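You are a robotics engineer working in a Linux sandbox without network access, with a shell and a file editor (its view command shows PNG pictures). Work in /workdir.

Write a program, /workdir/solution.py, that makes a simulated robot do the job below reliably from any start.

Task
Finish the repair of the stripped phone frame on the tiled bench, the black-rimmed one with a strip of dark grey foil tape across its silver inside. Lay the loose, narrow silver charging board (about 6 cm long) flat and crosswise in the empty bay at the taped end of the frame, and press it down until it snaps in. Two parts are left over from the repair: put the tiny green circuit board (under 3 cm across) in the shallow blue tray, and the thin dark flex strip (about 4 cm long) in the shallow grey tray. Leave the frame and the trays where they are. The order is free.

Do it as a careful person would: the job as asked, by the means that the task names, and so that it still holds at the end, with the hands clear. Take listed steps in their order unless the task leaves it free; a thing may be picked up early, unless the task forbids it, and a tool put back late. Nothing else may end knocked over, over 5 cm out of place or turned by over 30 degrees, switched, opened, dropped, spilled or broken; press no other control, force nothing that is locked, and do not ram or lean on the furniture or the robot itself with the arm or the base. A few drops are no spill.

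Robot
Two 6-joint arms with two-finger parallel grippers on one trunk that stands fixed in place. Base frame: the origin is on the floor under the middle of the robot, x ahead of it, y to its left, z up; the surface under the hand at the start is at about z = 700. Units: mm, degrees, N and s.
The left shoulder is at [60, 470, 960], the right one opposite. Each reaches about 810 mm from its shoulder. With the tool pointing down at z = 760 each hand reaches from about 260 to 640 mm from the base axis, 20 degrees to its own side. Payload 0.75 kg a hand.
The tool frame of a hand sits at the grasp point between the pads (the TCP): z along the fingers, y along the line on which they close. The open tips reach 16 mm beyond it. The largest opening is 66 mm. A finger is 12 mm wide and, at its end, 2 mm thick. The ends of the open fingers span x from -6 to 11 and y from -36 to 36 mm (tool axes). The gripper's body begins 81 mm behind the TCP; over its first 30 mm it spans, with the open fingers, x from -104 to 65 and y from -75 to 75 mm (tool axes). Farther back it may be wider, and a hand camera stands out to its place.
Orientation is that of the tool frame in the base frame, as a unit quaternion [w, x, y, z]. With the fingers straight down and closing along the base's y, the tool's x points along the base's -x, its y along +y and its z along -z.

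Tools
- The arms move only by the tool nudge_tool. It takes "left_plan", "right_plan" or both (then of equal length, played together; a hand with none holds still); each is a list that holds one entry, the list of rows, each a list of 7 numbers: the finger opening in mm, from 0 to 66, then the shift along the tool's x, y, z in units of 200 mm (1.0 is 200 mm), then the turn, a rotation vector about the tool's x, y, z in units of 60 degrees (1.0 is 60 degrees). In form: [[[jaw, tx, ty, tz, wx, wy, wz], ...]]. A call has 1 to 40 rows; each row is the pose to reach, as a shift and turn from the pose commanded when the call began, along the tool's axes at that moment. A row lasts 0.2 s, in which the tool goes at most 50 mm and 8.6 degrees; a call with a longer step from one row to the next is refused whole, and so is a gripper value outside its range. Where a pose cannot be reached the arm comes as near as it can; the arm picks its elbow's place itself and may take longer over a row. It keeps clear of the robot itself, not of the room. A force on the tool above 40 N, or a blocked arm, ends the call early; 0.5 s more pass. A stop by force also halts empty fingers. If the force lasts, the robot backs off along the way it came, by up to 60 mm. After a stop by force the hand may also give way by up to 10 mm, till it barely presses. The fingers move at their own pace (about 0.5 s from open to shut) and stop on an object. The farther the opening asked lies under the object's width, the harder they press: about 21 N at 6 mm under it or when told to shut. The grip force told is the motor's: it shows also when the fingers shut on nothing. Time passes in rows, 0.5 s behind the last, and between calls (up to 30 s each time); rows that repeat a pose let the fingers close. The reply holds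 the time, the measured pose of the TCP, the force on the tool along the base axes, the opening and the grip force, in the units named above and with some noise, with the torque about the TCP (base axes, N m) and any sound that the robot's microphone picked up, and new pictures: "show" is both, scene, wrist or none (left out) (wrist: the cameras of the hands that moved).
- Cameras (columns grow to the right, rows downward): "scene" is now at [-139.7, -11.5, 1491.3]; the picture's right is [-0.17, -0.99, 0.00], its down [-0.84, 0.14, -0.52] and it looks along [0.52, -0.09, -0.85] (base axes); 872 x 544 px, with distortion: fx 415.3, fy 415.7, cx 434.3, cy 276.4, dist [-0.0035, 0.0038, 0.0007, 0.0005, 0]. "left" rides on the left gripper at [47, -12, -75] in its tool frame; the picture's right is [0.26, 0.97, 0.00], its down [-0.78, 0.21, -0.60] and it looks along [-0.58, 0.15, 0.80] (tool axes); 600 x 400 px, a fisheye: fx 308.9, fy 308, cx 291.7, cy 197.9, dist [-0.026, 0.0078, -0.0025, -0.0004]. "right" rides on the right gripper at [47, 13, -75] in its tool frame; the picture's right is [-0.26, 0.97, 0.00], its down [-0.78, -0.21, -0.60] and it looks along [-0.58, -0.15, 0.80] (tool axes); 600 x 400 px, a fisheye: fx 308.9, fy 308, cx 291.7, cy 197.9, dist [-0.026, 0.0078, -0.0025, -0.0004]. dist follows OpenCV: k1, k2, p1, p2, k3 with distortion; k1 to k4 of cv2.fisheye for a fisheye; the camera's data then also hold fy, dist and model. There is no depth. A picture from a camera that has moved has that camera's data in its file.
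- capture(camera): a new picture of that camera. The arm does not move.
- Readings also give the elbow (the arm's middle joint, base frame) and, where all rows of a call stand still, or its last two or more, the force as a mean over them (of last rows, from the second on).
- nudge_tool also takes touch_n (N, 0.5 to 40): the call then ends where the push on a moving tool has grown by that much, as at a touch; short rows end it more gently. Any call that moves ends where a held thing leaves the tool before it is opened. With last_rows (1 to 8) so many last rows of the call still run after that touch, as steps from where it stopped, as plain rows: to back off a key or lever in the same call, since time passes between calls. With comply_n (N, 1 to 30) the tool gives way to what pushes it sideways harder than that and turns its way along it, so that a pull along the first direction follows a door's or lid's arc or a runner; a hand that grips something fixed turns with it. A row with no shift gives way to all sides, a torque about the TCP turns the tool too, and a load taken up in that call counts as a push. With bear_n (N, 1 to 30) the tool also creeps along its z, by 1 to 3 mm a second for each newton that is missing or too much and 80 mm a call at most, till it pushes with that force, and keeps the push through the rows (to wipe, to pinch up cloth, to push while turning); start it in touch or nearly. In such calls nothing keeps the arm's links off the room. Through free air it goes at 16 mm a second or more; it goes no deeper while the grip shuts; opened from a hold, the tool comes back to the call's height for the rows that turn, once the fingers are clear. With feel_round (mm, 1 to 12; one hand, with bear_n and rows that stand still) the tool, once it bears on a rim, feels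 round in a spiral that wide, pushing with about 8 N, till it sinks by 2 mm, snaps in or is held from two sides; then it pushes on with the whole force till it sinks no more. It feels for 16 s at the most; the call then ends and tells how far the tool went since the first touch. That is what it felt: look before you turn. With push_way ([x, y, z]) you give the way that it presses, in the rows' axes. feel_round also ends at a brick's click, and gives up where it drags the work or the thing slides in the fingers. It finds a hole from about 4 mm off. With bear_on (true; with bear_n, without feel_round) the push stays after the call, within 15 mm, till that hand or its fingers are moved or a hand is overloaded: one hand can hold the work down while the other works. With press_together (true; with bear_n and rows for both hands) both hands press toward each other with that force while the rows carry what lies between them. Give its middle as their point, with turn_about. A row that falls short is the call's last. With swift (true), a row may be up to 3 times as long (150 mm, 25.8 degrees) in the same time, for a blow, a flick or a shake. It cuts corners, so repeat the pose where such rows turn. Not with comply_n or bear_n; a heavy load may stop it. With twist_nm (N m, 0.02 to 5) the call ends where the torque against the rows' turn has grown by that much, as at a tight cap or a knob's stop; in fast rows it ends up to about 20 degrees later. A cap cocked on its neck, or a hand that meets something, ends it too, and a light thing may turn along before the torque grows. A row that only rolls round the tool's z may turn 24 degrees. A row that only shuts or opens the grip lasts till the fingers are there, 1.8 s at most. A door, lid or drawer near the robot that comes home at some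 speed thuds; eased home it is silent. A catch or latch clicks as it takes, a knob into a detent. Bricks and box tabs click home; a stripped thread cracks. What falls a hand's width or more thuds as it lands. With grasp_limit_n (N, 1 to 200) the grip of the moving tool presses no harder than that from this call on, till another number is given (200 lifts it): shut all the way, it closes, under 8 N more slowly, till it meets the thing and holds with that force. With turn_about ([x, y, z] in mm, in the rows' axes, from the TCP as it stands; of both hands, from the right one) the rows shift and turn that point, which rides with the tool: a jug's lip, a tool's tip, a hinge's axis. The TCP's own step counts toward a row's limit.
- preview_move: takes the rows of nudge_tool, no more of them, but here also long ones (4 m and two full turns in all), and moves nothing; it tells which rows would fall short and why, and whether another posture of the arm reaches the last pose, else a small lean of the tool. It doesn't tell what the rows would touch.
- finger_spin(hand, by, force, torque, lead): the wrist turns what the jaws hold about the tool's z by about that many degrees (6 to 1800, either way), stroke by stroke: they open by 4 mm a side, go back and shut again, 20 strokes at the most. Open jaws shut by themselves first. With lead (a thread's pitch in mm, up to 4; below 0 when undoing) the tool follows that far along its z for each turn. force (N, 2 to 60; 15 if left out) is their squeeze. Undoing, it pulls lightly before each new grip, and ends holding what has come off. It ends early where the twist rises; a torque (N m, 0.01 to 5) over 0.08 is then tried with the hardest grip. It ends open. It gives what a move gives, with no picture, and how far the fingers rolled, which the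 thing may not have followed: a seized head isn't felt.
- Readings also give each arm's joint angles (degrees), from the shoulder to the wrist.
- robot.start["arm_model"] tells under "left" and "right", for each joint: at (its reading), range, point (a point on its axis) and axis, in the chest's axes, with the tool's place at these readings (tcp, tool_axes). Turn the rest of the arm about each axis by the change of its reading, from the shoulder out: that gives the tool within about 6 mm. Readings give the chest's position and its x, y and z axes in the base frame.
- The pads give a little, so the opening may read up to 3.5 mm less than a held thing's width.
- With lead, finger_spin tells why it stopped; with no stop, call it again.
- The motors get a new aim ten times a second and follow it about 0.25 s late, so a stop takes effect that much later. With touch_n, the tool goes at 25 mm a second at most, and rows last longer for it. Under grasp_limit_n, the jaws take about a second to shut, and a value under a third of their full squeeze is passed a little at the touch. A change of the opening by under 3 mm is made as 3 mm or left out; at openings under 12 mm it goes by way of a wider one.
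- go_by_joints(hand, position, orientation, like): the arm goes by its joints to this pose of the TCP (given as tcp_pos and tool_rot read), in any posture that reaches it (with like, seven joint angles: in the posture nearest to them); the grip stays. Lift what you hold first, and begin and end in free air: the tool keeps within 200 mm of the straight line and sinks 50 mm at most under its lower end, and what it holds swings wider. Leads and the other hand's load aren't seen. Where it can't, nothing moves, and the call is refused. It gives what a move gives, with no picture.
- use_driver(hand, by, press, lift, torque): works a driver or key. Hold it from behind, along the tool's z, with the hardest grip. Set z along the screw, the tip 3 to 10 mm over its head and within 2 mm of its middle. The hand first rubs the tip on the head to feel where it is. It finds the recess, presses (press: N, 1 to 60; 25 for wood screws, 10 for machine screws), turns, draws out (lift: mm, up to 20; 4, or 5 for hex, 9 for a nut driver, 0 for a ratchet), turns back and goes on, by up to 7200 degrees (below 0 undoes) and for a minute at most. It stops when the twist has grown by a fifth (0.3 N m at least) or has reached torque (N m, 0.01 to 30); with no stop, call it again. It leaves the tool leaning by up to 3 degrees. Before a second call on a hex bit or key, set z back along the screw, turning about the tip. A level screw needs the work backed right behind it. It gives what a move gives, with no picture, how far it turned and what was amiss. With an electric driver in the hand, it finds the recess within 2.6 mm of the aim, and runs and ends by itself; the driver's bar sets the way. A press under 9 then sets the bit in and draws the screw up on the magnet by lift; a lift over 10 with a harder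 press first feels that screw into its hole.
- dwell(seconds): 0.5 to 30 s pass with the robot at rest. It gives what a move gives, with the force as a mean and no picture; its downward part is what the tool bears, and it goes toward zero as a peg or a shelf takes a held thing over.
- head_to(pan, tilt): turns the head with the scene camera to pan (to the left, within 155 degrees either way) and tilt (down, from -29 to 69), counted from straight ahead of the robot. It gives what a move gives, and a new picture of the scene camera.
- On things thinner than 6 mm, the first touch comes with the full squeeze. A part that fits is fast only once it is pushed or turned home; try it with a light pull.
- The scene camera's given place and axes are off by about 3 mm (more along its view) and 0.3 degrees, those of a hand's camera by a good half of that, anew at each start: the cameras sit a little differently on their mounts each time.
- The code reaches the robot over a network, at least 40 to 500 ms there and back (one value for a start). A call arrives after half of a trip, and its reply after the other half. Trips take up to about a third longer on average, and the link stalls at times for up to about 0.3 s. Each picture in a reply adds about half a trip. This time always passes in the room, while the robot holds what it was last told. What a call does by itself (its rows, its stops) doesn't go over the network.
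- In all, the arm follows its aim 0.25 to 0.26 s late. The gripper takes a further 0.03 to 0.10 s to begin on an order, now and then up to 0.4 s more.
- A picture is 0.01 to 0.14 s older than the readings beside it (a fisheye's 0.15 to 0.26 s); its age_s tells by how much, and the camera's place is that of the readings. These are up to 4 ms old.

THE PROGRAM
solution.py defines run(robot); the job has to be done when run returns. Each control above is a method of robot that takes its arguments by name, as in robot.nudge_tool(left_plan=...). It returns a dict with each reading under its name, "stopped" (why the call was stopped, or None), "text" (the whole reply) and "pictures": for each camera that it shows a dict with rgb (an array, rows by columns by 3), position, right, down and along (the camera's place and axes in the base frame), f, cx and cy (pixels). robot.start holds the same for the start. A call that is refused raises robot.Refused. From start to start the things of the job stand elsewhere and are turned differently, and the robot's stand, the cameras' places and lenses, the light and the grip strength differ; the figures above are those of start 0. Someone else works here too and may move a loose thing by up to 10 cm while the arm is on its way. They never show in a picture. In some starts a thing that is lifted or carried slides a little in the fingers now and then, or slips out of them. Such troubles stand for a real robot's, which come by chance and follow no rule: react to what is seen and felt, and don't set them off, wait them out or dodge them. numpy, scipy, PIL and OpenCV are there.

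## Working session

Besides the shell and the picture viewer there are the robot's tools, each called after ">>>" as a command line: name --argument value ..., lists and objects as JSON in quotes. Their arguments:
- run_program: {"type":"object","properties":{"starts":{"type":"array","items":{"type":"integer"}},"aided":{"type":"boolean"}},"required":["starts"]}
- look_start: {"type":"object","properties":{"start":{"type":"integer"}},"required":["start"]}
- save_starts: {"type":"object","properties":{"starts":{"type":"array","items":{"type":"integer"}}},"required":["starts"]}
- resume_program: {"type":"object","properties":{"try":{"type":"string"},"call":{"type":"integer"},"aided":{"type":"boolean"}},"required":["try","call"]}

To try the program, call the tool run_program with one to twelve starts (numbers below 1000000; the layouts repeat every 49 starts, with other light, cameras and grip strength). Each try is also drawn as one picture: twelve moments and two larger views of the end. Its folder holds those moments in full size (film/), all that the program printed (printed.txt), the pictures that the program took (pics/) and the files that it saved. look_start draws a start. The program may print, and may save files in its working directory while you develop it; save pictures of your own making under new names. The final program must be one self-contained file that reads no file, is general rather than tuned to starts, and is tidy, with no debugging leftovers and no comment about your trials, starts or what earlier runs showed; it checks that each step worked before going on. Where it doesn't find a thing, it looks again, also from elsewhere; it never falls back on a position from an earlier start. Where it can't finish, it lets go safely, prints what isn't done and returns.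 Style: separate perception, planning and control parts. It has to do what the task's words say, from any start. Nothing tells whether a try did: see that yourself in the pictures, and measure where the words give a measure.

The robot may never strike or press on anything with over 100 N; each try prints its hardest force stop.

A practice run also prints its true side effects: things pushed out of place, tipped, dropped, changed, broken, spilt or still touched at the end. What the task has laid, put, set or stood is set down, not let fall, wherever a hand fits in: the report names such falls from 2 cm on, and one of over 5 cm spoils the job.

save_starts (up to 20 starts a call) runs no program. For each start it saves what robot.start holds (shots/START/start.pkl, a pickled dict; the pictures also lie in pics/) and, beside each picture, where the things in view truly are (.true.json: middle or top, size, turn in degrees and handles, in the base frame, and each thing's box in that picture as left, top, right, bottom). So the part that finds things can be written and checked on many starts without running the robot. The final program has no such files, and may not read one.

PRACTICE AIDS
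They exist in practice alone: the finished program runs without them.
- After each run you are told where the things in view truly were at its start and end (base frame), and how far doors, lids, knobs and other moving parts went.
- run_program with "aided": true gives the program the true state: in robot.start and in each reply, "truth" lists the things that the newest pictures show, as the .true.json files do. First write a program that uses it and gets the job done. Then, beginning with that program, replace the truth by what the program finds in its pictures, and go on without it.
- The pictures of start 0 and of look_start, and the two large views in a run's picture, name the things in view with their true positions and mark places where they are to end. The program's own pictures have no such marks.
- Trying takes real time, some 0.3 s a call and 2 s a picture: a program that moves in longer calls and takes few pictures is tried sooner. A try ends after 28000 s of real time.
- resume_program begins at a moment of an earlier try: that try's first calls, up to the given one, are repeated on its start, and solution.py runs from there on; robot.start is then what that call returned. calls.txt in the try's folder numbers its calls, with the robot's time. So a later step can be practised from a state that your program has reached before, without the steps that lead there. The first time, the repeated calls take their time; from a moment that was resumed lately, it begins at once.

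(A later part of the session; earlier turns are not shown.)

```bash
cd /workdir; cat src/f_control.py; cat dev/dbg.py dev/main.py
```

```text
# ------------------------------------------------------------------ control

SHOULDER, WRIST = 1, (3, 4, 5)   # which of the moving joints


def is_small(miss, within, height):
    """Whether the miss of a pose is within so many mm sideways and degrees, and within height upward."""
    return np.hypot(*miss[:2]) < within and abs(miss[2]) < height and (np.abs(miss[3:]) < within + np.array([0.8, 0.8, 0.2])).all()


class Arm:
    """One arm, moved so that it ends where it is meant to in spite of its soft, sticky joints.

    Each joint only follows once its aim leads by LAG. A move adds that lead in the direction of
    travel and takes it away again at the end, so that the arm rests without creeping.
    """

    GIVE = np.array([0.28, 0.38, 0.24, 1.0, 0.5, 1.5])      # degrees per N m

    def __init__(self, robot, side):
        self.robot, self.side = robot, side
        self.chain, self.eye = Chain(side, robot.start), HandEye(side, robot.start)
        self.jaw, self.snaps = 66.0, 0
        self.read(robot.start)
        self.aim = self.joints.copy()

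    def read(self, reply):
        self.reply = reply
        tcp, self.read_rot = tool_reading(reply, self.side)
        self.read_tip = tcp + self.read_rot @ TIP
        told = np.array(reply[self.side + "_joint angles"])[Chain.MOVING]
        exact = self.chain.inverse(self.read_tip, self.read_rot, told)
        self.joints = told if exact is None else exact
        self.gap, self.squeeze = reply[self.side + "_finger_gap"], reply[self.side + "_finger_force"]
        self.snaps += any(sound in str(reply.get("heard")) for sound in ("snap", "click"))
        self.force = np.array(reply.get(self.side + "_mean force") or reply[self.side + "_force"], float)

    @property
    def tip(self):
        return self.eye.true_pose(self.read_tip, self.read_rot)[0]

    @property
    def rot(self):
        return self.eye.true_pose(self.read_tip, self.read_rot)[1]

    def engage(self):
        """Command the pose that the arm stands in, so that the aims from here on are known exactly."""
        self.aim = self.joints.copy()
        tip, rot, _ = self.chain.forward(self.aim)
        x, y, z, w = Rotation.from_matrix(rot).as_quat().tolist()
        self.read(self.robot.go_by_joints(hand=self.side, position=(tip - rot @ TIP).tolist(), orientation=[w, x, y, z],
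                                          like=list(self.reply[self.side + "_joint angles"])))

    def play(self, aims, show=False, **options):
        """Send one row for each set of joint aims, and more rows between those that lie far apart."""
        steps = zip([self.aim, *aims], aims)
        aims = [aim for old, new in steps for aim in np.linspace(old, new, 1 + self.chain.rows(old, new))[1:]]
        while aims:
            tip, rot, _ = self.chain.forward(self.aim)
            rows = []
            for aim in aims[:40]:
                to_tip, to_rot, _ = self.chain.forward(aim)
                shift, spin = rot.T @ (to_tip - to_rot @ TIP - tip + rot @ TIP), turn_vector(rot.T @ to_rot)
                if np.linalg.norm(spin) > 160:
                    break
                rows.append([float(self.jaw), *(shift / 200).tolist(), *(spin / 60).tolist()])
            self.aim, aims = aims[len(rows) - 1], aims[len(rows):]
            if show and not aims:
                options["show"] = "wrist"
            self.read(self.robot.nudge_tool(**{self.side + "_plan": [rows]}, **options))
            stop = self.reply["stopped"]
            if stop:
                self.engage()
                raise Trouble(f"the {self.side} arm was stopped: {stop}")

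    def route(self, tip, rot, pace):
        return self.chain.straight(self.joints, *self.eye.read_pose(tip, rot), pace)

    def leads(self, way):
        """The aims that take the joints along a way, the lead first."""
        steps = np.diff(way, axis=0)
        sense = np.clip(steps * len(steps) / 0.06, -1, 1)
        aims = []
        for joints, share in zip(way, [0.8 * sense[0], *sense]):
            sag, lag = self.chain.softness(joints)
            aims.append(joints - sag + share * lag)
        return aims

    def resting(self, joints):
        return joints - self.chain.softness(joints)[0]

    def move(self, tip, rot, pace=16.0):
        """Go straight to a pose, pace mm in each row, and rest there."""
        way = self.route(tip, rot, pace)
        aims = self.leads(way)
        self.play(aims + [aims[-1]] * 3 + [self.resting(way[-1])])
        trace("move", self.side, tip, "miss", self.tip - tip)

    def miss(self, tip, rot):
        return np.r_[tip - self.tip, turn_vector(rot @ self.rot.T)]

    def is_at(self, tip, rot, within, height):
        return is_small(self.miss(tip, rot), within, height)

    def leading(self, step, share=1.0):
        """The aims that make the joints take a small step."""
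        sag, lag = self.chain.softness(self.joints + step)
        return self.joints + step - sag + share * lag * np.clip(step / 0.06, -1, 1)

    def settle(self, tip, rot, within, height):
        """Edge toward a nearby pose till the hand is there; with the wrist alone, which sticks least, if that will do."""
        share, last = np.full(6, 0.75), np.zeros(6)
        for attempt in range(8):
            if self.is_at(tip, rot, within, height):
                break
            step, left = self.chain.step(self.joints, self.miss(tip, rot), WRIST)
            if not is_small(left, within, height):
                step, _ = self.chain.step(self.joints, self.miss(tip, rot), range(6))
            stuck = np.abs(step) > 0.6 * np.abs(last)
            share, last = np.where(step * last > 0, np.minimum(share + 0.1 * stuck, 1.2), 0.75), step
            self.play([self.leading(step, share)] * 6 + [self.resting(self.joints + step)])
        trace("settled", attempt, self.miss(tip, rot))

    def lower(self, tip, rot):
        """Let the hand down toward a pose in short steps, the wrist keeping it in line, till something bears it."""
        top, stalls = self.tip[2], 0
        for count in range(12):
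            miss, height = self.miss(tip, rot), self.tip[2]
            if miss[2] > -0.5 or stalls == 2:
                break
            step, _ = self.chain.step(self.joints, np.r_[miss[:2], max(miss[2], -1.4), miss[3:]], (SHOULDER, *WRIST))
            aim = self.leading(step, 0.85)
            if count:
                aim[SHOULDER] = self.aim[SHOULDER] + step[SHOULDER]
            self.play([aim] * 3)
            stalls = stalls + 1 if top - 1 > self.tip[2] > height - 0.3 else 0
            trace("lower", self.miss(tip, rot))

    def pushing(self, joints, force):
        """The aims with which the arm pushes straight down with so many N."""
        torques = np.degrees(self.chain.forward(joints)[2][:3].T @ (-force * UP)) / 1000
        return self.resting(joints) + self.GIVE * torques

    def touch_down(self, tip, rot, pace=2.0):
        """Go slowly to a pose just under a surface, and lean on it lightly."""
        way = self.route(tip, rot, pace)
        aims = self.leads(way)
        self.play(aims + [aims[-1]] * 2 + [self.pushing(way[-1], 2.5)] * 3)

    def slide(self, tip, rot, force):
        """Move over the surface under the fingertips while bearing on it, and creep on till friction lets them arrive."""
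        goal, ahead = np.r_[tip[:2], self.tip[2] - 1.5], tip[:2] - self.tip[:2]
        way = self.route(goal, rot, 3.0)
        sense = np.clip((way[-1] - way[0]) / 0.2, -1, 1)
        aims = [self.pushing(joints, force) + sense * self.chain.softness(joints)[1] for joints in way]
        self.play([self.pushing(self.joints, force)] * 2 + aims + [aims[-1]] * 2)
        for _ in range(10):
            miss = tip[:2] - self.tip[:2]
            trace("creep", miss, self.tip[2])
            if np.linalg.norm(ahead) < 1.5 or miss @ ahead < 0.5 * np.linalg.norm(ahead):
                break
            step = np.r_[miss * min(0.85, 6.0 / np.linalg.norm(miss)), np.zeros(4)]
            self.play([self.aim + np.linalg.solve(self.chain.forward(self.joints)[2], step)] * 3)
        self.play([self.pushing(self.joints, force / 2)] * 2)

    def twist(self, angle):
        """Turn the upright hand with its last joint alone, while the fingertips bear lightly on the bench."""
        roll = np.eye(6)[5] * np.sign(self.chain.links(self.joints)[0][5] @ UP)
        aim = self.pushing(self.joints, 2.5)
        self.play([aim + roll * part for part in np.linspace(0.0, angle, 2 + int(abs(angle) / 5))] + [aim + roll * angle])

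    def press(self, limit):
        """Push straight down on what the fingertips touch, ever harder till it snaps or limit is read, and ease off."""
        joints, snaps, force = self.joints, self.snaps, 3.0
        while self.snaps == snaps and self.force[2] < limit - 2 and force < limit + 8:
            more = min(7.0, 0.8 * (limit - self.force[2]))
            self.play([self.pushing(joints, force + more * share) for share in (0.35, 0.7, 1.0, 1.0, 1.0)])
            force += more
            trace("press", force, self.force, self.tip[2], tr(self))
        self.play([self.pushing(self.joints, part) for part in [*np.arange(force - 6, 3.0, -6.0), 2.5, 2.5]])

    def grip(self, jaw):
        self.jaw = jaw
        self.play([self.aim] * 4)

    def pinch(self, width, squeeze):
        """Close on a low thing in two stages, bearing down so that the fingertips stay at its foot."""
        for jaw in (width + 3.3, max(0.0, width - squeeze)):
            self.play([self.pushing(self.joints, 7.0)] * 3)
            trace("pinch", self.tip[2])
            self.grip(jaw)
        self.play([self.pushing(self.joints, 2.5)] * 2)

    def rise(self, height, pace=4.0):
        self.move(self.tip + height * UP, self.rot, pace)

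    def look(self):
        self.play([self.aim], show=True)
        return self.eye.picture(self.reply)


import pickle as _pk
np.set_printoptions(precision=2, suppress=True, linewidth=200)
LOG=[]
def trace(*a):
    a=[round(float(x),2) if isinstance(x,(float,np.floating)) else (f'{x.shape.name}({x.x:.1f},{x.y:.1f},{x.yaw:.1f})' if isinstance(x,Place) else x) for x in a]
    print(f'[{len(LOG)}]',*a,file=open('say.txt','a'))
def truth(r,name):
    for t in r.get('truth',[]):
        if t['name']==name: return t
class Spy:
    def __init__(s,robot): s._r=robot; s.start=robot.start; s.Refused=robot.Refused; LOG.append(('start',None,robot.start))
    def __getattr__(s,n):
        f=getattr(s._r,n)
        def g(**kw):
            r=f(**kw); LOG.append((n,kw,r))
            if r.get('stopped'): trace('STOPPED',r['stopped'])
            extra=[l for l in r.get('text','').split('\n') if 'sound' in l or 'click' in l or 'heard' in l]
            if extra: trace('SOUND',extra)
            return r
        return g
def dump(): _pk.dump(LOG,open('log.pkl','wb'))
def tr(A):
    t=truth(A.reply,'charging board'); f=truth(A.reply,'stripped phone frame')
    c=[(x['name'][:4],x['now']) for x in A.reply.get('truth',[]) if 'catch' in x['name']]
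    if not(t and f): return c
    d=(np.array(t['centre'])-f['centre'])@yawed(f['yaw'])
    return f"T {d[0]+62.5:.1f} {d[1]:.1f} z{t['foot_top_z']} yaw{wrap(t['yaw']-f['yaw'],180)} tilt{t['tilt']} {c}"
TNAME={STRIP:'black flex strip',GREEN:'small circuit board',BOARD:'charging board',FRAME:'stripped phone frame',BLUE_TRAY:'blue board tray',GREY_TRAY:'grey scrap tray'}
YO={STRIP:-22,GREEN:-6,BOARD:90}
def tinfo(A,shape):
    t=truth(A.reply,TNAME[shape.thing])
    return '' if not t else f"T({t['centre'][0]},{t['centre'][1]},{t['centre'][2]},y{wrap(t['yaw']+YO.get(shape.thing,0)):.0f},t{t['tilt']})"
def terr(A,p):
    t=truth(A.reply,TNAME[p.shape.thing])
    if not t: return ''
    return f"err({p.x-t['centre'][0]:.1f},{p.y-t['centre'][1]:.1f},{wrap(p.yaw-t['yaw']-YO.get(p.shape.thing,0)):.0f})"+('' if p.shape is p.shape.thing else ' VARIANT')
def run(robot):
    robot=Spy(robot)
    try: work(robot)
    finally: dump()
```

```bash
cd /workdir; cat src/g_job.py
```

```text
# ------------------------------------------------------------------ the job

SIDES = {"left": 1, "right": -1}
WIDE = 66.0
ATTEMPTS = 6   # at each of the three parts
SHOVES = 14    # to get a thin part over the bench's edge
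SEATED = 0.9   # the most by which an end of the charging board may be felt to stand over its seat


class Job:
    """The steps of the repair, each checked by what the cameras and the fingers tell."""

    def __init__(self, robot):
        self.robot, self.world = robot, World()
        self.arms = {side: Arm(robot, side) for side in SIDES}
        self.chains = {side: arm.chain for side, arm in self.arms.items()}
        self.carried = None   # the hold on the part in hand, and a safe place to lay it down
        for arm in self.arms.values():
            arm.engage()

    # ---- getting about

    def travel(self, arm, tip, rot):
        """Go to a pose over whatever lies between, and no higher than need be with a part in hand."""
        points, pace, ignore = hand_points(max(arm.jaw, arm.gap)), 20.0, ()
        height = 14 if np.linalg.norm(tip - arm.tip) < 80 else 70
        if self.carried and self.carried[0].side == arm.side:
            hold, source = self.carried
            at, facing = hold.pose(source)
            load = (source.shape.corners() @ yawed(source.yaw).T + source.origin - at) @ facing
            points, height, pace, ignore = np.vstack([points, load]), min(height, 22), 10.0, (source.shape.thing,)
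        for corner, facing in plan_travel(self.world, arm.chain, arm.joints, tip, rot, height, points, ignore):
            if not arm.is_at(corner, facing, 4.0, 4.0):
                arm.move(corner, facing, pace if np.linalg.norm(corner - arm.tip) > 40 else 7.0)

    def hover(self, arm, tip, rot):
        """Go to a pose, open the fingers as wide as there is room for, and take a picture."""
        rooms = {jaw: self.world.room(tip + hand_points(jaw) @ rot.T) for jaw in (WIDE, 45.0, 30.0, 15.0)}
        jaw = next(jaw for jaw, room in rooms.items() if room >= min(6.0, rooms[15.0]))
        arm.jaw = min(arm.jaw, jaw)
        self.travel(arm, tip, rot)
        arm.jaw = jaw
        return arm.look()

    def park(self, arm):
        """Take a hand out of the other one's way and out of the head camera's view."""
        spot = np.array([380.0, SIDES[arm.side] * 260.0, BENCH_Z + 340])
        if np.linalg.norm(arm.tip - spot) > 30:
            if arm.tip[2] < BENCH_Z + 160:
                arm.move(np.r_[arm.tip[:2], BENCH_Z + 170], arm.rot, 20.0)
            arm.move(spot, hand_rotation(0), 30.0)

    def take_turn(self, side):
        for other in self.arms.values():
            if other.side != side:
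                self.park(other)
        return self.arms[side]

    # ---- finding things

    def overview(self, pan=0.0):
        """Look over the bench with the head camera; give each thing's likely places."""
        for arm in self.arms.values():
            self.park(arm)
        picture = Picture(self.robot.head_to(pan=pan, tilt=54.0)["pictures"]["scene"])
        self.world.cans = find_cans(picture) or self.world.cans
        likely = survey(picture)
        for shape, places in likely.items():
            if places and (shape in LARGE or shape not in self.world.places):
                self.world.note(places[0])
        return likely

    def see(self, arm, shape, radius, picture=None, ground=BENCH):
        """Find a thing again in the hand's picture, within radius of where it was."""
        def possible(place):
            return abs(wrap(place.yaw - known.yaw)) < 60 if shape is FRAME else self.world.is_free(place)

        picture, known = picture or arm.look(), self.world.places[shape]
        if shape is BOARD and known.z > BENCH_Z and self.world.on_frame(known):
            self.see(arm, FRAME, 25, picture)
            place = arm.eye.locate_on_frame(picture, known.origin, min(radius, 40))
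        else:
            place = arm.eye.locate(picture, known, radius, possible, ground)
        if place is None:
            raise Lost(shape)
        self.world.note(place)
        trace("saw", place, terr(arm, place))
        return place

    def hints(self, shape):
        """Where to look for a lost thing: where it was, where the head camera suggests, then everywhere."""
        if shape in self.world.places:
            yield self.world.places[shape]
        for pan in (0.0, 20.0):
            yield from self.overview(pan)[shape][:2]
        for y, x in product((-320, -160, 0, 160, 320), (300, 480)):
            yield Place(shape, x, y, 0.0)

    def search(self, hint, heights):
        """Look around a hint with a hand's camera: on the frame, the bench and in the trays. None if nothing shows."""
        arm, places = self.take_turn("left" if hint.y > 0 else "right"), self.world.places
        picture = self.hover(arm, *plan_view(self.world, arm.chain, hint.origin, heights))
        near = [shape for shape in LARGE if hint.shape not in LARGE and shape in places and places[shape].clearance(hint.origin) < 60]
        for z, ground in [(BENCH_Z, BENCH)] + [(BENCH_Z + TRAY_FLOOR, tray.paint[-1][1]) for tray in near if tray in TRAYS]:
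            if place := arm.eye.locate(picture, replace(hint, z=z), 130, self.world.is_free, ground):
                return place
        if hint.shape is BOARD and FRAME in near and (frame := arm.eye.locate(picture, places[FRAME], 60, self.world.is_free)):
            self.world.note(frame)
            return arm.eye.locate_on_frame(picture, frame.origin, 90)
        return None

    def find(self, shape):
        """Search for a thing until a hand's camera shows it, and a small one again from close by."""
        for hint in self.hints(shape):
            place = self.search(hint, (90, 170))
            if place and shape not in LARGE:
                place = self.search(place, (45, 90, 170))
            if place:
                self.world.note(place)
                trace("found", place, [terr(arm, place) for arm in self.arms.values()])
                return
        raise Trouble(f"the {shape.name} is nowhere to be seen")

    def find_edge(self, side):
        """Look for the bench's front edge with a hand's camera, unless it is known."""
        for y in (180.0, 260.0, 100.0):
            if self.world.edge is None:
                arm = self.take_turn(side)
                picture = self.hover(arm, np.array([285.0, SIDES[side] * y, BENCH_Z + 90]), hand_rotation(0.0, -35.0))
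                nearest = min([self.world.places[shape].x - 40 for shape in LARGE if shape in self.world.places] + [400.0])
                self.world.edge = arm.eye.bench_edge(picture, 170.0, nearest)
        if self.world.edge is None:
            raise Trouble("the bench's front edge is nowhere to be seen")

    # ---- taking and setting down

    def approach(self, part, goals, ignore):
        """Bring the best hand over a part; give its hold, the goal, and whether that is only a stop on the way."""
        for _ in range(4):
            planned = self.world.places[part]
            cost, hold, goal = plan_transfer(self.world, self.chains, planned, goals, ignore)
            relay = False
            if cost > 2 * RELAY_COST:
                self.find_edge(plan_side(self.chains, planned))
                stops = relay_goals(self.world, self.chains, part, goals, ignore)
                detour = plan_transfer(self.world, self.chains, planned, stops, ignore)
                if relay := detour[0] + RELAY_COST < cost:
                    cost, hold, goal = detour
            if hold is None:
                raise Trouble(f"neither hand can take the {part.name} to its place")
            trace("PLAN", cost, relay, hold, goal)
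            arm = self.take_turn(hold.side)
            tip, rot = hold.pose(planned)
            place = self.see(arm, part, 130, self.hover(arm, tip + 40 * UP, rot))
            if distance(place, planned) < 25 and abs(wrap(place.yaw - planned.yaw)) < 15:
                return hold, goal, relay
        raise Trouble(f"the {part.name} does not stay in its place")

    def close_in(self, part, hold):
        """From above a part, bring the open fingers down around it by sight."""
        arm = self.arms[hold.side]
        arm.jaw = hold.jaw
        tip, rot = hold.pose(self.world.places[part])
        arm.move(tip + 6 * UP, rot, 4.0)
        for _ in range(4):
            with suppress(Lost):   # from so near the fingers may hide it
                tip, rot = hold.pose(self.see(arm, part, 6))
            if arm.is_at(tip + 5 * UP, rot, 0.9, 2.5):
                break
            arm.settle(tip + 5 * UP, rot, 0.6, 2.0)
        arm.touch_down(tip - 1.5 * UP, rot)
        trace("down", arm.tip - tip, turn_vector(arm.rot @ rot.T), arm.force)

    def holding(self):
        hold = self.carried[0]
        arm = self.arms[hold.side]
        return arm.squeeze > 2.5 and max(arm.jaw + 0.3, hold.grip.width - 3.5) < arm.gap < hold.grip.width + 3

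    def check_grip(self):
        arm = self.arms[self.carried[0].side]
        trace("grip", arm.gap, arm.squeeze, tinfo(arm, self.carried[1].shape))
        if not self.holding():
            raise Trouble(f"the fingers do not hold the {self.carried[1].shape.name}")

    def pick(self, part, goals, ignore=()):
        """Pinch a part where it lies, with a hold that suits one of the goals; by way of a stop on the bench if need be."""
        for _ in range(3):
            hold, goal, relay = self.approach(part, goals, ignore)
            arm, (tip, rot) = self.arms[hold.side], hold.pose(self.world.places[part])
            self.see(arm, part, 12, self.hover(arm, tip + 16 * UP, rot))
            self.close_in(part, hold)
            self.carried = (hold, self.world.places[part])
            arm.pinch(hold.grip.width, 6.0 if part is BOARD else 3.0)
            self.check_grip()
            arm.rise(12.0, 3.0)
            self.check_grip()
            if not relay:
                return goal
            self.set_down(goal)
        raise Trouble(f"neither hand can take the {part.name} to its place")

    def set_down(self, goal):
        """Lay the part in hand down at goal and let go."""
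        hold = self.carried[0]
        arm, (tip, rot) = self.arms[hold.side], hold.pose(goal)
        self.travel(arm, tip + 14 * UP, rot)
        self.check_grip()
        arm.touch_down(tip - 5.5 * UP, rot, 3.0)
        trace("set down", arm.tip - tip, arm.force, tinfo(arm, goal.shape))
        arm.rise(2.0, 1.0)   # so that the opening fingers do not drag a tray along
        self.world.note(goal)
        self.let_go()

    def let_go(self, rise=30.0):
        hold, self.carried = self.carried[0], None
        arm = self.arms[hold.side]
        arm.play([arm.resting(arm.joints)] * 2)
        arm.grip(hold.jaw)
        arm.rise(rise, 5.0)

    # ---- the left-over parts

    def inspect_near_edge(self, planner, part, expected):
        """See the edge and a part near it in one picture. Where it is expected, the part may be too much in the shade."""
        arm = self.take_turn(planner.side)
        planner.choose_lean(arm.eye.read_pose)
        picture = self.hover(arm, *planner.view(self.world.places[part]))
        for first in (True, False):
            edge = arm.eye.bench_edge(picture, self.world.edge - 22, self.world.edge + 22)
            if edge is None:
                self.world.edge = None
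                raise Trouble("the bench's front edge is not where it was")
            self.world.edge = edge
            if first:
                try:
                    self.see(arm, part, 12, picture.inside(edge))
                except Lost:
                    trace("UNSEEN", tinfo(arm, part))
                    if not expected:
                        raise
        trace("EDGE", self.world.edge, "lean", planner.lean, "inside", self.world.places[part].x - self.world.edge, tinfo(arm, part))

    def shove(self, part, shove, look):
        """Turn a part between loose fingers or drag it under shut ones; with look, see it again just before."""
        hold, goal = shove.hold, shove.goal
        arm, place = self.take_turn(hold.side), self.world.places[part]
        trace("SHOVE", hold, goal)
        if look:
            tip, rot = hold.pose(place)
            seen = self.see(arm, part, 20, self.hover(arm, tip + 14 * UP, rot))
            if seen.shape is not place.shape or distance(seen, place) > 8 or abs(wrap(seen.yaw - place.yaw)) > 12:
                return
            place = seen
        tip, rot = hold.pose(place)
        arm.jaw = hold.jaw if shove.gap else 0.0
        arm.move(tip + 6 * UP, rot, 4.0)
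        arm.settle(tip + 5 * UP, rot, 0.7, 2.0)
        arm.touch_down(tip - 2 * UP, rot)
        trace("down", arm.tip - tip, turn_vector(arm.rot @ rot.T), arm.force)
        if shove.gap:
            arm.grip(shove.gap)
            arm.twist(shove.sweep)
            arm.grip(hold.jaw)
        else:
            start = arm.tip
            arm.slide(start + goal.origin - place.origin, rot, 4.0)
            goal = Place(place.shape, *(place.origin + arm.tip - start)[:2], place.yaw)
            trace("touch z", arm.tip[2] - tip[2])
            arm.eye.correct(2, np.clip(tip[2] - arm.tip[2], -3.0, 3.0), 0.3)
        self.world.note(goal)
        arm.rise(14.0)
        trace("shoved", goal, terr(arm, goal))

    def work_to_edge(self, planner, part):
        """Shove a thin part, looking after each shove, till it juts squarely over the bench's edge."""
        arm, place = self.take_turn(planner.side), self.world.places[part]
        planner.choose_lean(arm.eye.read_pose)
        self.see(arm, part, 130, self.hover(arm, np.r_[max(place.x, 265.0), place.y, BENCH_Z + 45], hand_rotation(0.0, -12.0)))
        outward = False
        for count in range(SHOVES):
            if planner.is_near(self.world.places[part]):
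                self.inspect_near_edge(planner, part, outward)
            elif count:
                self.see(arm, part, 25, self.hover(arm, arm.tip, arm.rot))
            place = self.world.places[part]
            if place.shape not in OVERHANGS:
                raise Trouble(f"the {part.name} stands on its edge")
            shove = planner.next_step(place, count < 5)
            if shove is None:
                return
            arm, outward = self.arms[shove.hold.side], shove.goal.x < planner.waiting_x - 10
            self.shove(part, shove, not outward and place.x > self.world.edge + 25)
        raise Trouble(f"the {part.name} does not come to lie right at the bench's edge")

    def take_at_edge(self, planner, part):
        """Pinch the end of a part that juts over the edge, and bring it back over the bench."""
        place = self.world.places[part]
        hold = planner.bite(place)
        arm, (tip, rot) = self.arms[hold.side], hold.pose(place)
        arm.jaw = hold.jaw
        arm.move(tip + 8 * UP, rot, 4.0)
        arm.settle(tip + 7 * UP, rot, 0.6, 1.5)
        arm.move(tip + 0.3 * UP, rot, 1.5)
        arm.settle(tip, rot, 0.9, 0.5)
        trace("BITE", arm.miss(tip, rot), arm.force, tinfo(arm, part))
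        if not arm.is_at(tip, rot, 2.5, 1.2):
            raise Trouble("the fingers do not get down beside the bench's edge")
        carry = replace(hold, grip=replace(hold.grip, z=0.0), lean=max(hold.lean, -15.0))
        self.carried = (carry, replace(place, x=max(planner.waiting_x, 265.0)))
        arm.grip(hold.grip.width - 3.0)
        self.check_grip()
        arm.rise(BITE + 4.0, 2.0)
        arm.move(hold.pose(self.carried[1])[0] + (BITE + 7.0) * UP, rot, 8.0)
        self.check_grip()

    def in_tray(self, part, tray):
        return self.world.places[tray].clearance(self.world.places[part].origin) < -12

    def sort(self, part, tray):
        """Put a left-over part in its tray."""
        if self.in_tray(part, tray):
            return
        place, goals = self.world.places[part], tray_goals(part, self.world.places[tray])
        if place.shape in OVERHANGS and place.z == BENCH_Z:
            planner = EdgePlanner(self.world, self.chains, plan_side(self.chains, self.world.places[tray]), tray)
            self.find_edge(planner.side)
            self.work_to_edge(planner, part)
            self.take_at_edge(planner, part)
            goal = plan_goal(self.world, self.chains[planner.side], *self.carried, goals, (part,))[1]
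            if goal is None:
                raise Trouble(f"the {tray.name} is out of reach")
        else:
            goal = self.pick(part, goals)
        arm = self.arms[self.carried[0].side]
        self.set_down(goal)
        self.see(arm, part, 40, self.hover(arm, arm.tip, arm.rot), tray.paint[-1][1])
        if not self.in_tray(part, tray):
            raise Trouble(f"the {part.name} is not in the {tray.name}")

    # ---- the charging board

    def sight_bay(self, arm, board, radius):
        """See the board in the hand and the frame in one picture; give the place of the board's seat."""
        picture = arm.look()
        self.check_grip()
        if not board.follow(arm.eye, picture):
            raise Trouble("the charging board does not show in the hand")
        bay = bay_place(self.see(arm, FRAME, radius, picture))
        trace("over bay", bay.local(board.pose(arm.tip, arm.rot)[1]), wrap(yaw_of(board.pose(arm.tip, arm.rot)[0]) - bay.yaw), tr(arm))
        return bay

    def lay_board(self):
        """Take the charging board by its socket, set it on the catches by sight and push it in."""
        bay = self.pick(BOARD, [(0.0, bay_place(self.world.places[FRAME]))], (FRAME,))
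        hold, source = self.carried
        arm, board = self.arms[hold.side], BoardInHand(source, *hold.pose(source))
        board.follow(arm.eye, arm.look())
        self.travel(arm, *board.hand_pose(bay, 22.0))
        bay = self.sight_bay(arm, board, 110)
        for count in range(6):
            arm.move(*board.hand_pose(bay, 11.0), 4.0)
            bay = self.sight_bay(arm, board, 10)
            arm.settle(*board.hand_pose(bay, 10.0), 1.0, 2.2)
            arm.lower(*board.hand_pose(bay, 5.5))
            bay = self.sight_bay(arm, board, 10)
            along, across, _ = np.abs(bay.local(board.pose(arm.tip, arm.rot)[1]))
            if along < 1.2 and across < 1.5:
                break
            arm.rise(6.0, 2.0)
        try:
            arm.lower(*board.hand_pose(bay, 1.5))
            arm.press(24.0)
            trace("pressed", arm.miss(*board.hand_pose(bay, 0)), arm.force, tr(arm))
        finally:
            self.world.note(bay)
            self.let_go(16.0)
        self.see(arm, BOARD, 25, self.hover(arm, arm.tip, arm.rot))
        if not self.in_bay():
            raise Trouble("the charging board does not lie in the bay")

    def in_bay(self):
        bay, board = bay_place(self.world.places[FRAME]), self.world.places[BOARD]
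        along, across, _ = np.abs(bay.local(board.origin))
        trace("inspect", bay.local(board.origin), wrap(board.yaw - bay.yaw))
        return along < 2.2 and across < 3.2 and abs(wrap(board.yaw - bay.yaw)) < 7

    def touch(self, arm, tip, rot):
        """Set the shut fingertips down on a point."""
        arm.jaw = 0.0
        arm.move(tip + 9 * UP, rot, 6.0)
        arm.settle(tip + 8 * UP, rot, 0.8, 2.0)
        arm.touch_down(tip - 3 * UP, rot, 2.5)

    def press_end(self, grips, force):
        """Press one end of the charging board under its catch; tell how high it then stands over its seat."""
        hold, beside = plan_press(self.world, self.chains, bay_place(self.world.places[FRAME]), grips,
                                  lambda side, tip, rot: self.arms[side].miss(tip, rot))
        arm = self.take_turn(hold.side)
        tip, rot = hold.pose(bay_place(self.world.places[FRAME]))
        bay = bay_place(self.see(arm, FRAME, 25, self.hover(arm, tip + 16 * UP, rot)))
        self.touch(arm, *beside.pose(bay))
        floor = arm.miss(*beside.pose(bay))[2]
        arm.rise(12.0)
        self.touch(arm, *hold.pose(bay))
        trace("on end", hold, beside.grip.x, beside.grip.y, floor, floor - arm.miss(*hold.pose(bay))[2], arm.force, tr(arm))
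        arm.press(force)
        height = floor - arm.miss(*hold.pose(bay))[2]
        trace("pressed end", height, arm.miss(*hold.pose(bay))[:2], arm.force, tr(arm))
        arm.rise(14.0)
        return height

    def fit_board(self, board, frame):
        """Lay the charging board in the bay and press it home. If it neither snaps nor sinks, lay it afresh."""
        for count in range(3):
            if count or not self.in_bay():
                self.lay_board()
            ends = BOARD_ENDS
            for force in (26.0, 32.0):
                ends = [grips for grips in ends if self.press_end(grips, force) > SEATED]
            if not ends:
                return
            if any(arm.snaps for arm in self.arms.values()):
                break
            self.find(BOARD)
        raise Trouble("an end of the charging board stands too high")

    # ---- the whole

    def recover(self):
        """Lay down what is still in hand where it came from, and get the hands off the bench."""
        if self.carried and self.holding():
            self.set_down(self.carried[1])
        elif self.carried:
            hold, source = self.carried
            self.world.note(replace(source, x=self.arms[hold.side].tip[0], y=self.arms[hold.side].tip[1]))
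            self.let_go()
        for arm in self.arms.values():
            if arm.tip[2] < BENCH_Z + 12:
                arm.rise(20.0)

    def carry_out(self, step, part, home):
        """Do a step, looking afresh and trying again where it fails; give what went wrong last, if it never worked."""
        lost = None
        for _ in range(ATTEMPTS):
            try:
                self.recover()
                if lost is None:
                    self.overview()
                    lost = [shape for shape in (home, part) if shape not in self.world.places]
                while lost:
                    self.find(lost[0])
                    del lost[0]
                step(part, home)
                return None
            except Exception as trouble:
                trace("TROUBLE", repr(trouble) if isinstance(trouble, Trouble) else __import__("traceback").format_exc())
                reason = str(trouble)
                if lost == []:
                    lost = list(dict.fromkeys([getattr(trouble, "shape", part), part]))
        return reason

    def withdraw(self):
        """Let go of anything in hand, and take both hands away from the bench."""
        for _ in range(ATTEMPTS):
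            with suppress(Trouble, self.robot.Refused):
                self.recover()
                for arm in self.arms.values():
                    self.park(arm)
                return
        print("Not done: the hands are not clear of the bench.")


def work(robot):
    job = Job(robot)
    for step, part, home in ((job.fit_board, BOARD, FRAME), (job.sort, STRIP, GREY_TRAY), (job.sort, GREEN, BLUE_TRAY)):
        reason = job.carry_out(step, part, home)
        if reason is not None:
            print(f"Not done: putting the {part.name} in the {home.name} ({reason}).")
    job.withdraw()
```

```bash
cd /workdir/dev; cat jr.py; cat say.sh; grep -n "BITE\|settled" ../runs/038*/12*/say.txt 2>/dev/null | tail -20; ls ../runs | tail; ls ../runs/038* | head -30
```

```text
# replay of aims: per call joint aims (all rows) and resulting joints
from S import *
def replay(run):
    L=load(run); st=L[0][2]; C={s:Chain(s,st) for s in('left','right')}
    def q(s,r):
        tcp,rot=tool_reading(r,s); told=np.array(r[s+'_joint angles'])[Chain.MOVING]
        e=C[s].inverse(tcp+rot@TIP,rot,told); return told if e is None else e
    Q={s:q(s,st) for s in C}; P={}; out=[]
    for i,(n,kw,r) in enumerate(L[1:],1):
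        if n=='go_by_joints':
            w,x,y,z=kw['orientation']; P[kw['hand']]=(np.array(kw['position']),Rotation.from_quat([x,y,z,w]).as_matrix())
        if n=='nudge_tool':
            s='left' if 'left_plan' in kw else 'right'; p,R=P[s]; rows=np.array(kw[s+'_plan'][0]); A=[]; seed=Q[s]
            for row in rows:
                p2,R2=p+R@row[1:4]*200,R@turn(row[4:]*60); a=C[s].inverse(p2+R2@TIP,R2,seed); seed=seed if a is None else a; A.append(seed)
            P[s]=(p2,R2); q1=q(s,r)
            out.append(dict(i=i+1,s=s,A=np.array(A),q0=Q[s],q1=q1,z=r[s+'_tcp_pos'][2],t=r['time'],C=C[s],F=np.array(r[s+'_force']),M=np.array(r[s+'_moment']),stop=r['stopped']))
        for s in C: Q[s]=q(s,r)
    return out
if __name__=='__main__':
    for c in replay(sys.argv[1]):
        if int(sys.argv[2])<=c['i']<=int(sys.argv[3]) and len(c['A'])>1:
            sag,lag=c['C'].softness(c['q1']); lead=c['A'][-2]-c['A'][-1]; tgt=c['A'][-1]+sag
            print(c['i'],len(c['A']),'want',tgt-c['q0'],'got',c['q1']-c['q0'],'held/lag',(c['A'][-2]+sag-c['q1'])/lag)
    print(lag)
#!/bin/sh
# say.sh RUN_START [grep -v pattern]
d=$(python3 -c "import glob;a='$1'.split('_');print(sorted(glob.glob(f'/workdir/runs/{int(a[0]):03d}_'+(f'start{a[1]}' if len(a)>1 else '*')))[0])")
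grep -v "${2:-survey\|likeness\|\] move\|locate\|settled\|creep\|\] edge\|\] down}" $d/say.txt | sed -e 's/np.float64(\([^)]*\))/\1/g' -e 's/\([0-9]\.[0-9]\)[0-9]\{3,\}/\1/g' -e "s/Hold(side='\(.\)[a-z]*', grip=Grip(x=[^,]*, y=[^,]*, z=[^,]*, yaw=\([^,]*\), width=\([^,]*\),[^)]*)/\1 g\2 w\3/" -e 's/  */ /g' | cut -c1-170
037_start7
037_start8
038_start12
038_start15
038_start16
038_start17
038_start18
038_start2
038_start49
038_start9
../runs/038_start12:
calls.txt
film
film.png
log.pkl
pics
printed.txt
say.txt
solution.py

../runs/038_start15:
calls.txt
film
film.png
log.pkl
pics
printed.txt
say.txt
solution.py

../runs/038_start16:
calls.txt
film
film.png
log.pkl
pics
printed.txt
say.txt
solution.py
```

```bash
cd /workdir/dev; grep -n "BITE\|settled" ../runs/038_start{2,9,12,15,16,17,18,49}/say.txt | grep -B2 BITE | cut -c1-190 | sed 's/..\/runs\/038_//'; python3 jr.py 38_12 554 575
```

```text
start2/say.txt:196:[138] settled 1 [ 0.26 -0.01 -0.7   0.06  0.13  0.19]
start2/say.txt:198:[142] settled 3 [ 0.16 -0.04 -0.4   0.28  0.14  0.06]
start2/say.txt:199:[142] BITE [ 0.16 -0.04 -0.4   0.28  0.14  0.06] [-2.9 -2.5 -1.8] T(252.0,-250.0,701.0,y-180,t0)
--
start2/say.txt:287:[193] settled 0 [-0.3  -0.47 -1.37  0.06 -0.07 -0.1 ]
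start2/say.txt:289:[202] settled 7 [-1.03  1.4  -3.05  0.29  0.05 -0.13]
start2/say.txt:290:[202] BITE [-1.03  1.4  -3.05  0.29  0.05 -0.13] [-1.8  3.1  4. ] T(247.0,106.0,701.0,y-177,t0)
--
start9/say.txt:773:[435] settled 1 [-0.04 -0.   -1.27  0.05 -0.07  0.09]
start9/say.txt:775:[439] settled 3 [ 0.32  0.45 -0.29  0.13 -0.3  -0.15]
start9/say.txt:776:[439] BITE [ 0.32  0.45 -0.29  0.13 -0.3  -0.15] [-4.2 -1.7 -3.2] T(252.0,-272.0,701.0,y-175,t0)
--
start9/say.txt:874:[496] settled 0 [ 0.45 -0.27 -0.07 -0.18 -0.    0.07]
start9/say.txt:876:[497] settled 0 [ 0.28  0.59 -0.38  0.04 -0.13  0.05]
start9/say.txt:877:[497] BITE [ 0.28  0.59 -0.38  0.04 -0.13  0.05] [ 0.4 -1.  -1.5] T(246.0,145.0,701.0,y172,t0)
--
start12/say.txt:671:[470] settled 0 [-0.1  -0.4  -0.48 -0.01 -0.1   0.15]
start12/say.txt:673:[473] settled 2 [ 0.83 -0.23  0.   -0.12 -0.21  0.17]
start12/say.txt:674:[473] BITE [ 0.83 -0.23  0.   -0.12 -0.21  0.17] [ 1.9  1.  -0.5] T(299.0,-276.0,701.0,y-177,t0)
--
start12/say.txt:791:[565] settled 7 [-2.43  1.01 -1.02  0.61 -0.37  0.05]
start12/say.txt:793:[574] settled 7 [-1.99  0.   -3.48 -0.03 -0.12 -0.44]
start12/say.txt:794:[574] BITE [-1.99  0.   -3.48 -0.03 -0.12 -0.44] [-3.3  7.7  7.6] T(297.0,153.0,701.0,y-177,t0)
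--
start15/say.txt:214:[162] settled 0 [-0.25  0.01 -0.74 -0.02  0.03  0.04]
start15/say.txt:216:[165] settled 2 [ 0.27 -0.1   0.44 -0.15 -0.09 -0.17]
start15/say.txt:217:[165] BITE [ 0.27 -0.1   0.44 -0.15 -0.09 -0.17] [ 1.3 -0.6  0.7] T(249.0,-263.0,701.0,y1,t0)
--
start15/say.txt:317:[234] settled 7 [ 0.14 -0.83 -1.62 -0.42 -0.2  -0.07]
start15/say.txt:319:[235] settled 0 [ 0.21 -0.69  0.1  -0.32 -0.09 -0.2 ]
start15/say.txt:320:[235] BITE [ 0.21 -0.69  0.1  -0.32 -0.09 -0.2 ] [ 1.1  0.8 -2.3] T(246.0,182.0,701.0,y-177,t0)
--
start16/say.txt:218:[178] settled 1 [-0.55 -0.16 -1.35 -0.   -0.21  0.18]
start16/say.txt:220:[179] settled 0 [-0.51  0.13  0.28 -0.01  0.02  0.29]
start16/say.txt:221:[179] BITE [-0.51  0.13  0.28 -0.01  0.02  0.29] [ 1.8  2.6 -1.6] T(301.0,-168.0,701.0,y-180,t0)
--
start16/say.txt:310:[242] settled 3 [ 0.04  0.4  -1.16 -0.19  0.59  0.06]
start16/say.txt:312:[248] settled 5 [ 0.79  0.28 -0.02  0.18  0.03  0.15]
start16/say.txt:313:[248] BITE [ 0.79  0.28 -0.02  0.18  0.03  0.15] [ 1.9 -2.1 -2. ] T(296.0,95.0,701.0,y-180,t0)
--
start17/say.txt:297:[193] settled 1 [-0.06 -0.35 -0.87  0.01  0.04  0.18]
start17/say.txt:299:[195] settled 1 [ 0.01 -0.57 -0.36 -0.11  0.16  0.07]
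start17/say.txt:300:[195] BITE [ 0.01 -0.57 -0.36 -0.11  0.16  0.07] [ 3.5  2.9 -0.6] T(252.0,-264.0,701.0,y-179,t0)
--
start17/say.txt:436:[341] settled 7 [-1.64  0.23 -0.66 -0.14  0.08 -0.04]
start17/say.txt:438:[350] settled 7 [-2.63  0.87 -2.42 -0.05  0.42 -0.18]
start17/say.txt:439:[350] BITE [-2.63  0.87 -2.42 -0.05  0.42 -0.18] [-5.7 11.7  2. ] T(246.0,56.0,701.0,y-174,t0)
--
start18/say.txt:391:[285] settled 1 [ 0.29  0.19 -0.42  0.05 -0.18 -0.19]
start18/say.txt:393:[286] settled 0 [-0.07  0.14  0.41 -0.04  0.05 -0.07]
start18/say.txt:394:[286] BITE [-0.07  0.14  0.41 -0.04  0.05 -0.07] [ 4.6  2.8 -2.4] T(248.0,-241.0,701.0,y0,t0)
--
start18/say.txt:534:[363] settled 0 [ 0.22 -0.48 -0.9   0.09 -0.12  0.12]
start18/say.txt:536:[367] settled 3 [-0.04  0.2  -0.47 -0.04  0.11  0.02]
start18/say.txt:537:[367] BITE [-0.04  0.2  -0.47 -0.04  0.11  0.02] [-1.9  0.5 -2.4] T(247.0,201.0,701.0,y179,t0)
--
start49/say.txt:199:[142] settled 0 [-0.23  0.54 -0.51 -0.04  0.11  0.18]
start49/say.txt:201:[144] settled 1 [-0.46 -0.55 -0.5  -0.06  0.23  0.07]
start49/say.txt:202:[144] BITE [-0.46 -0.55 -0.5  -0.06  0.23  0.07] [ 0.7  0.4 -1.7] T(349.0,-211.0,701.0,y2,t0)
--
start49/say.txt:350:[253] settled 1 [-0.08 -0.25 -0.33 -0.08  0.09 -0.03]
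start49/say.txt:352:[256] settled 2 [-0.45  0.15 -0.34 -0.09 -0.03 -0.03]
start49/say.txt:353:[256] BITE [-0.45  0.15 -0.34 -0.09 -0.03 -0.03] [-0.7 -0.8 -1.1] T(347.0,172.0,701.0,y-180,t0)
554 9 want [-0.   -2.08  0.35 -0.47  1.69  0.63] got [-0.02 -1.68  0.07 -0.29  1.35  0.2 ] held/lag [ 0.28 -1.39  1.76 -2.77  4.09  3.84]
555 6 want [-0.57  0.4  -1.41 -0.72  2.09  0.34] got [-0.51  0.49 -1.53 -0.8   1.91  0.67] held/lag [-1.45  0.91 -0.69 -0.18  2.65 -1.15]
557 11 want [ 2.02 -0.02  3.16  0.77 -3.02  0.96] got [ 1.83  0.1   2.83  1.07 -3.15  0.99] held/lag [ 2.55  0.87  1.91 -1.98  0.13  0.81]
558 7 want [-0.    0.   -0.   -0.05  0.69 -0.28] got [ 0.05 -0.05  0.08 -0.09  0.34 -0.55] held/lag [-0.4   0.05 -0.21 -0.28  3.96  1.04]
559 7 want [ 0.    0.    0.   -0.05  0.23  0.22] got [-0.04 -0.01 -0.06  0.11  0.   -0.12] held/lag [ 0.35  0.02  0.16 -2.17  2.79  3.02]
560 7 want [ 0.07  0.15  0.18 -0.03 -0.15  0.22] got [-0.02  0.09 -0.09  0.17 -0.24 -0.05] held/lag [ 1.48  0.81  1.5  -2.33  0.09  2.67]
561 7 want [ 0.    0.    0.   -0.23  0.7   0.26] got [-0.07 -0.   -0.12 -0.26  0.68  0.2 ] held/lag [ 0.54  0.    0.34 -0.67  0.96  1.37]
562 7 want [ 0.15  0.14  0.23 -0.01 -0.33  0.17] got [ 0.04 -0.    0.09  0.25 -0.65 -0.21] held/lag [ 1.67  0.88  1.12 -2.83  2.11  3.57]
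563 7 want [ 0.09  0.05  0.34 -0.11  0.01  0.2 ] got [-0.12  0.07  0.09  0.14 -0.05 -0.25] held/lag [ 2.51  0.53  1.52 -3.51  0.74  4.12]
564 7 want [ 0.    0.   -0.    0.1   0.61  0.06] got [-0.16 -0.02 -0.01  0.32  0.15 -0.39] held/lag [ 1.31  0.02  0.02 -1.47  4.98  4.13]
565 7 want [-0.    0.    0.    0.15  0.56  0.02] got [-0.01  0.01 -0.05 -0.01  0.04  0.01] held/lag [ 0.1  -0.    0.14  2.5   5.67  0.37]
566 11 want [ 0.51  0.96  0.17 -0.64 -1.09  0.98] got [ 0.19  0.59  0.02 -0.52 -0.55  0.97] held/lag [ 3.65  1.35  1.41 -2.25 -5.88  1.05]
567 7 want [ 0.27  0.48  0.   -0.06 -0.34 -0.07] got [ 0.06 -0.02  0.04 -0.09 -0.12  0.23] held/lag [ 2.55  1.23 -0.06 -0.39 -2.78 -2.76]
568 7 want [ 0.25  0.49 -0.   -0.06 -0.28 -0.16] got [ 0.04  0.03 -0.09 -0.15  0.13  0.06] held/lag [ 2.66  1.28  0.17  0.05 -4.53 -2.29]
569 7 want [ 0.24  0.48  0.03  0.01 -0.32 -0.13] got [0. 0. 0. 0. 0. 0.] held/lag [ 2.92  1.4   0.38  0.24 -3.9  -1.82]
570 7 want [ 0.24  0.48  0.03  0.01 -0.32 -0.13] got [ 0.01  0.01 -0.02 -0.    0.01  0.01] held/lag [ 2.94  1.5   0.47  0.27 -4.08 -2.  ]
571 7 want [ 0.23  0.47  0.04  0.01 -0.32 -0.13] got [-0.01 -0.01  0.02  0.   -0.01 -0.01] held/lag [ 3.12  1.61  0.64  0.15 -4.   -1.97]
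572 7 want [ 0.24  0.48  0.03  0.01 -0.32 -0.13] got [-0.1   0.01  0.01  0.24  0.01 -0.29] held/lag [ 3.98  1.65  0.46 -2.09 -4.25 -0.16]
573 7 want [ 0.27  0.47  0.03 -0.06 -0.34 -0.07] got [ 0. -0.  0. -0. -0.  0.] held/lag [ 3.49  1.65  0.55 -1.26 -4.29 -1.65]
574 7 want [ 0.27  0.47  0.03 -0.06 -0.34 -0.07] got [ 0.03  0.03 -0.07 -0.13  0.1   0.26] held/lag [ 3.22  1.63  0.76 -0.02 -5.19 -3.42]
575 10 want [ 0.   -3.    0.47 -0.69  2.46  0.92] got [-0.01 -2.45  0.16 -0.61  2.07  0.7 ] held/lag [ 0.29 -1.52  1.86 -1.71  4.47  2.51]
[0.12 1.05 0.37 0.1  0.11 0.15]
```

```bash
cd /workdir; grep -n -i "dither\|wiggle\|shake" -r dev/*.py src_v1 src_v2 | head; ls dev; grep -n -A16 "def settle" src_v1/f_control.py src_v2/f_control.py | cut -c1-190
```

```text
dev/e19.py:5:        for j,dither in ((5,0*E[5]),(4,0*E[5]),(4,2*E[5]),(4,-0.0*E[5]+0.6*E[4]),(0,0*E[5])):
dev/e19.py:11:                A.play([a-dither]+[a]*3)
dev/e19.py:14:            trace('joint',j,dither,'\n q',G[:,j],'\n q3',G[:,2],'\n x',G[:,6])
S.py
_all.py
ba.py
base.py
calls.py
cam.py
course.py
dbg.py
e1.py
e10.py
e11.py
e12.py
e13.py
e14.py
e15.py
e16.py
e17.py
e18.py
e19.py
e2.py
e20.py
e21.py
e3.py
e4.py
e5.py
e6.py
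e7.py
e8.py
e9.py
ed.py
ed2.py
edge.py
fit.py
h.py
jm.py
jr.py
jr2.py
kin.py
lg.py
main.py
mont.py
mv.py
rect.py
rp.py
say.sh
sub.py
t.py
t10.py
t11.py
t12.py
t13.py
t2.py
t3.py
t4.py
t5.py
t6.py
t7.py
t8.py
t9.py
tmp.pkl
trials.py
views.py
src_v1/f_control.py:99:    def settle(self, tip, rot, within, height):
src_v1/f_control.py-100-        """Edge toward a nearby pose till the hand is there."""
src_v1/f_control.py-101-        weights = np.array([1.0, 1.0, 1.0, 0.8, 0.8, 0.8])
src_v1/f_control.py-102-        share, last = np.full(6, 0.75), np.zeros(6)
src_v1/f_control.py-103-        for attempt in range(8):
src_v1/f_control.py-104-            if self.is_at(tip, rot, within, height):
src_v1/f_control.py-105-                break
src_v1/f_control.py-106-            miss = self.miss(tip, rot)
src_v1/f_control.py-107-            slopes = self.chain.forward(self.joints)[2] * weights[:, None]
src_v1/f_control.py-108-            step = np.linalg.solve(slopes.T @ slopes + 0.3 * np.eye(6), slopes.T @ (miss * weights))
src_v1/f_control.py-109-            stuck = np.abs(step) > 0.6 * np.abs(last)
src_v1/f_control.py-110-            share, last = np.where(step * last > 0, np.minimum(share + 0.1 * stuck, 1.2), 0.75), step
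src_v1/f_control.py-111-            sag, lag = self.chain.softness(self.joints + step)
src_v1/f_control.py-112-            rest = self.joints + step - sag
src_v1/f_control.py-113-            self.play([rest + share * lag * np.clip(step / 0.06, -1, 1)] * 6 + [rest])
src_v1/f_control.py-114-        trace("settled", attempt, self.miss(tip, rot))
src_v1/f_control.py-115-
--
src_v2/f_control.py:110:    def settle(self, tip, rot, within, height):
src_v2/f_control.py-111-        """Edge toward a nearby pose till the hand is there; with the wrist alone, which sticks least, if that will do."""
src_v2/f_control.py-112-        share, last = np.full(6, 0.75), np.zeros(6)
src_v2/f_control.py-113-        for attempt in range(8):
src_v2/f_control.py-114-            if self.is_at(tip, rot, within, height):
src_v2/f_control.py-115-                break
src_v2/f_control.py-116-            step, left = self.chain.step(self.joints, self.miss(tip, rot), WRIST)
src_v2/f_control.py-117-            if not is_small(left, within, height):
src_v2/f_control.py-118-                step, _ = self.chain.step(self.joints, self.miss(tip, rot), range(6))
src_v2/f_control.py-119-            stuck = np.abs(step) > 0.6 * np.abs(last)
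src_v2/f_control.py-120-            share, last = np.where(step * last > 0, np.minimum(share + 0.1 * stuck, 1.2), 0.75), step
src_v2/f_control.py-121-            self.play([self.leading(step, share)] * 6 + [self.resting(self.joints + step)])
src_v2/f_control.py-122-        trace("settled", attempt, self.miss(tip, rot))
src_v2/f_control.py-123-
src_v2/f_control.py-124-    def lower(self, tip, rot):
src_v2/f_control.py-125-        """Let the hand down toward a pose in short steps, the wrist keeping it in line, till something bears it."""
src_v2/f_control.py-126-        top, stalls = self.tip[2], 0
```

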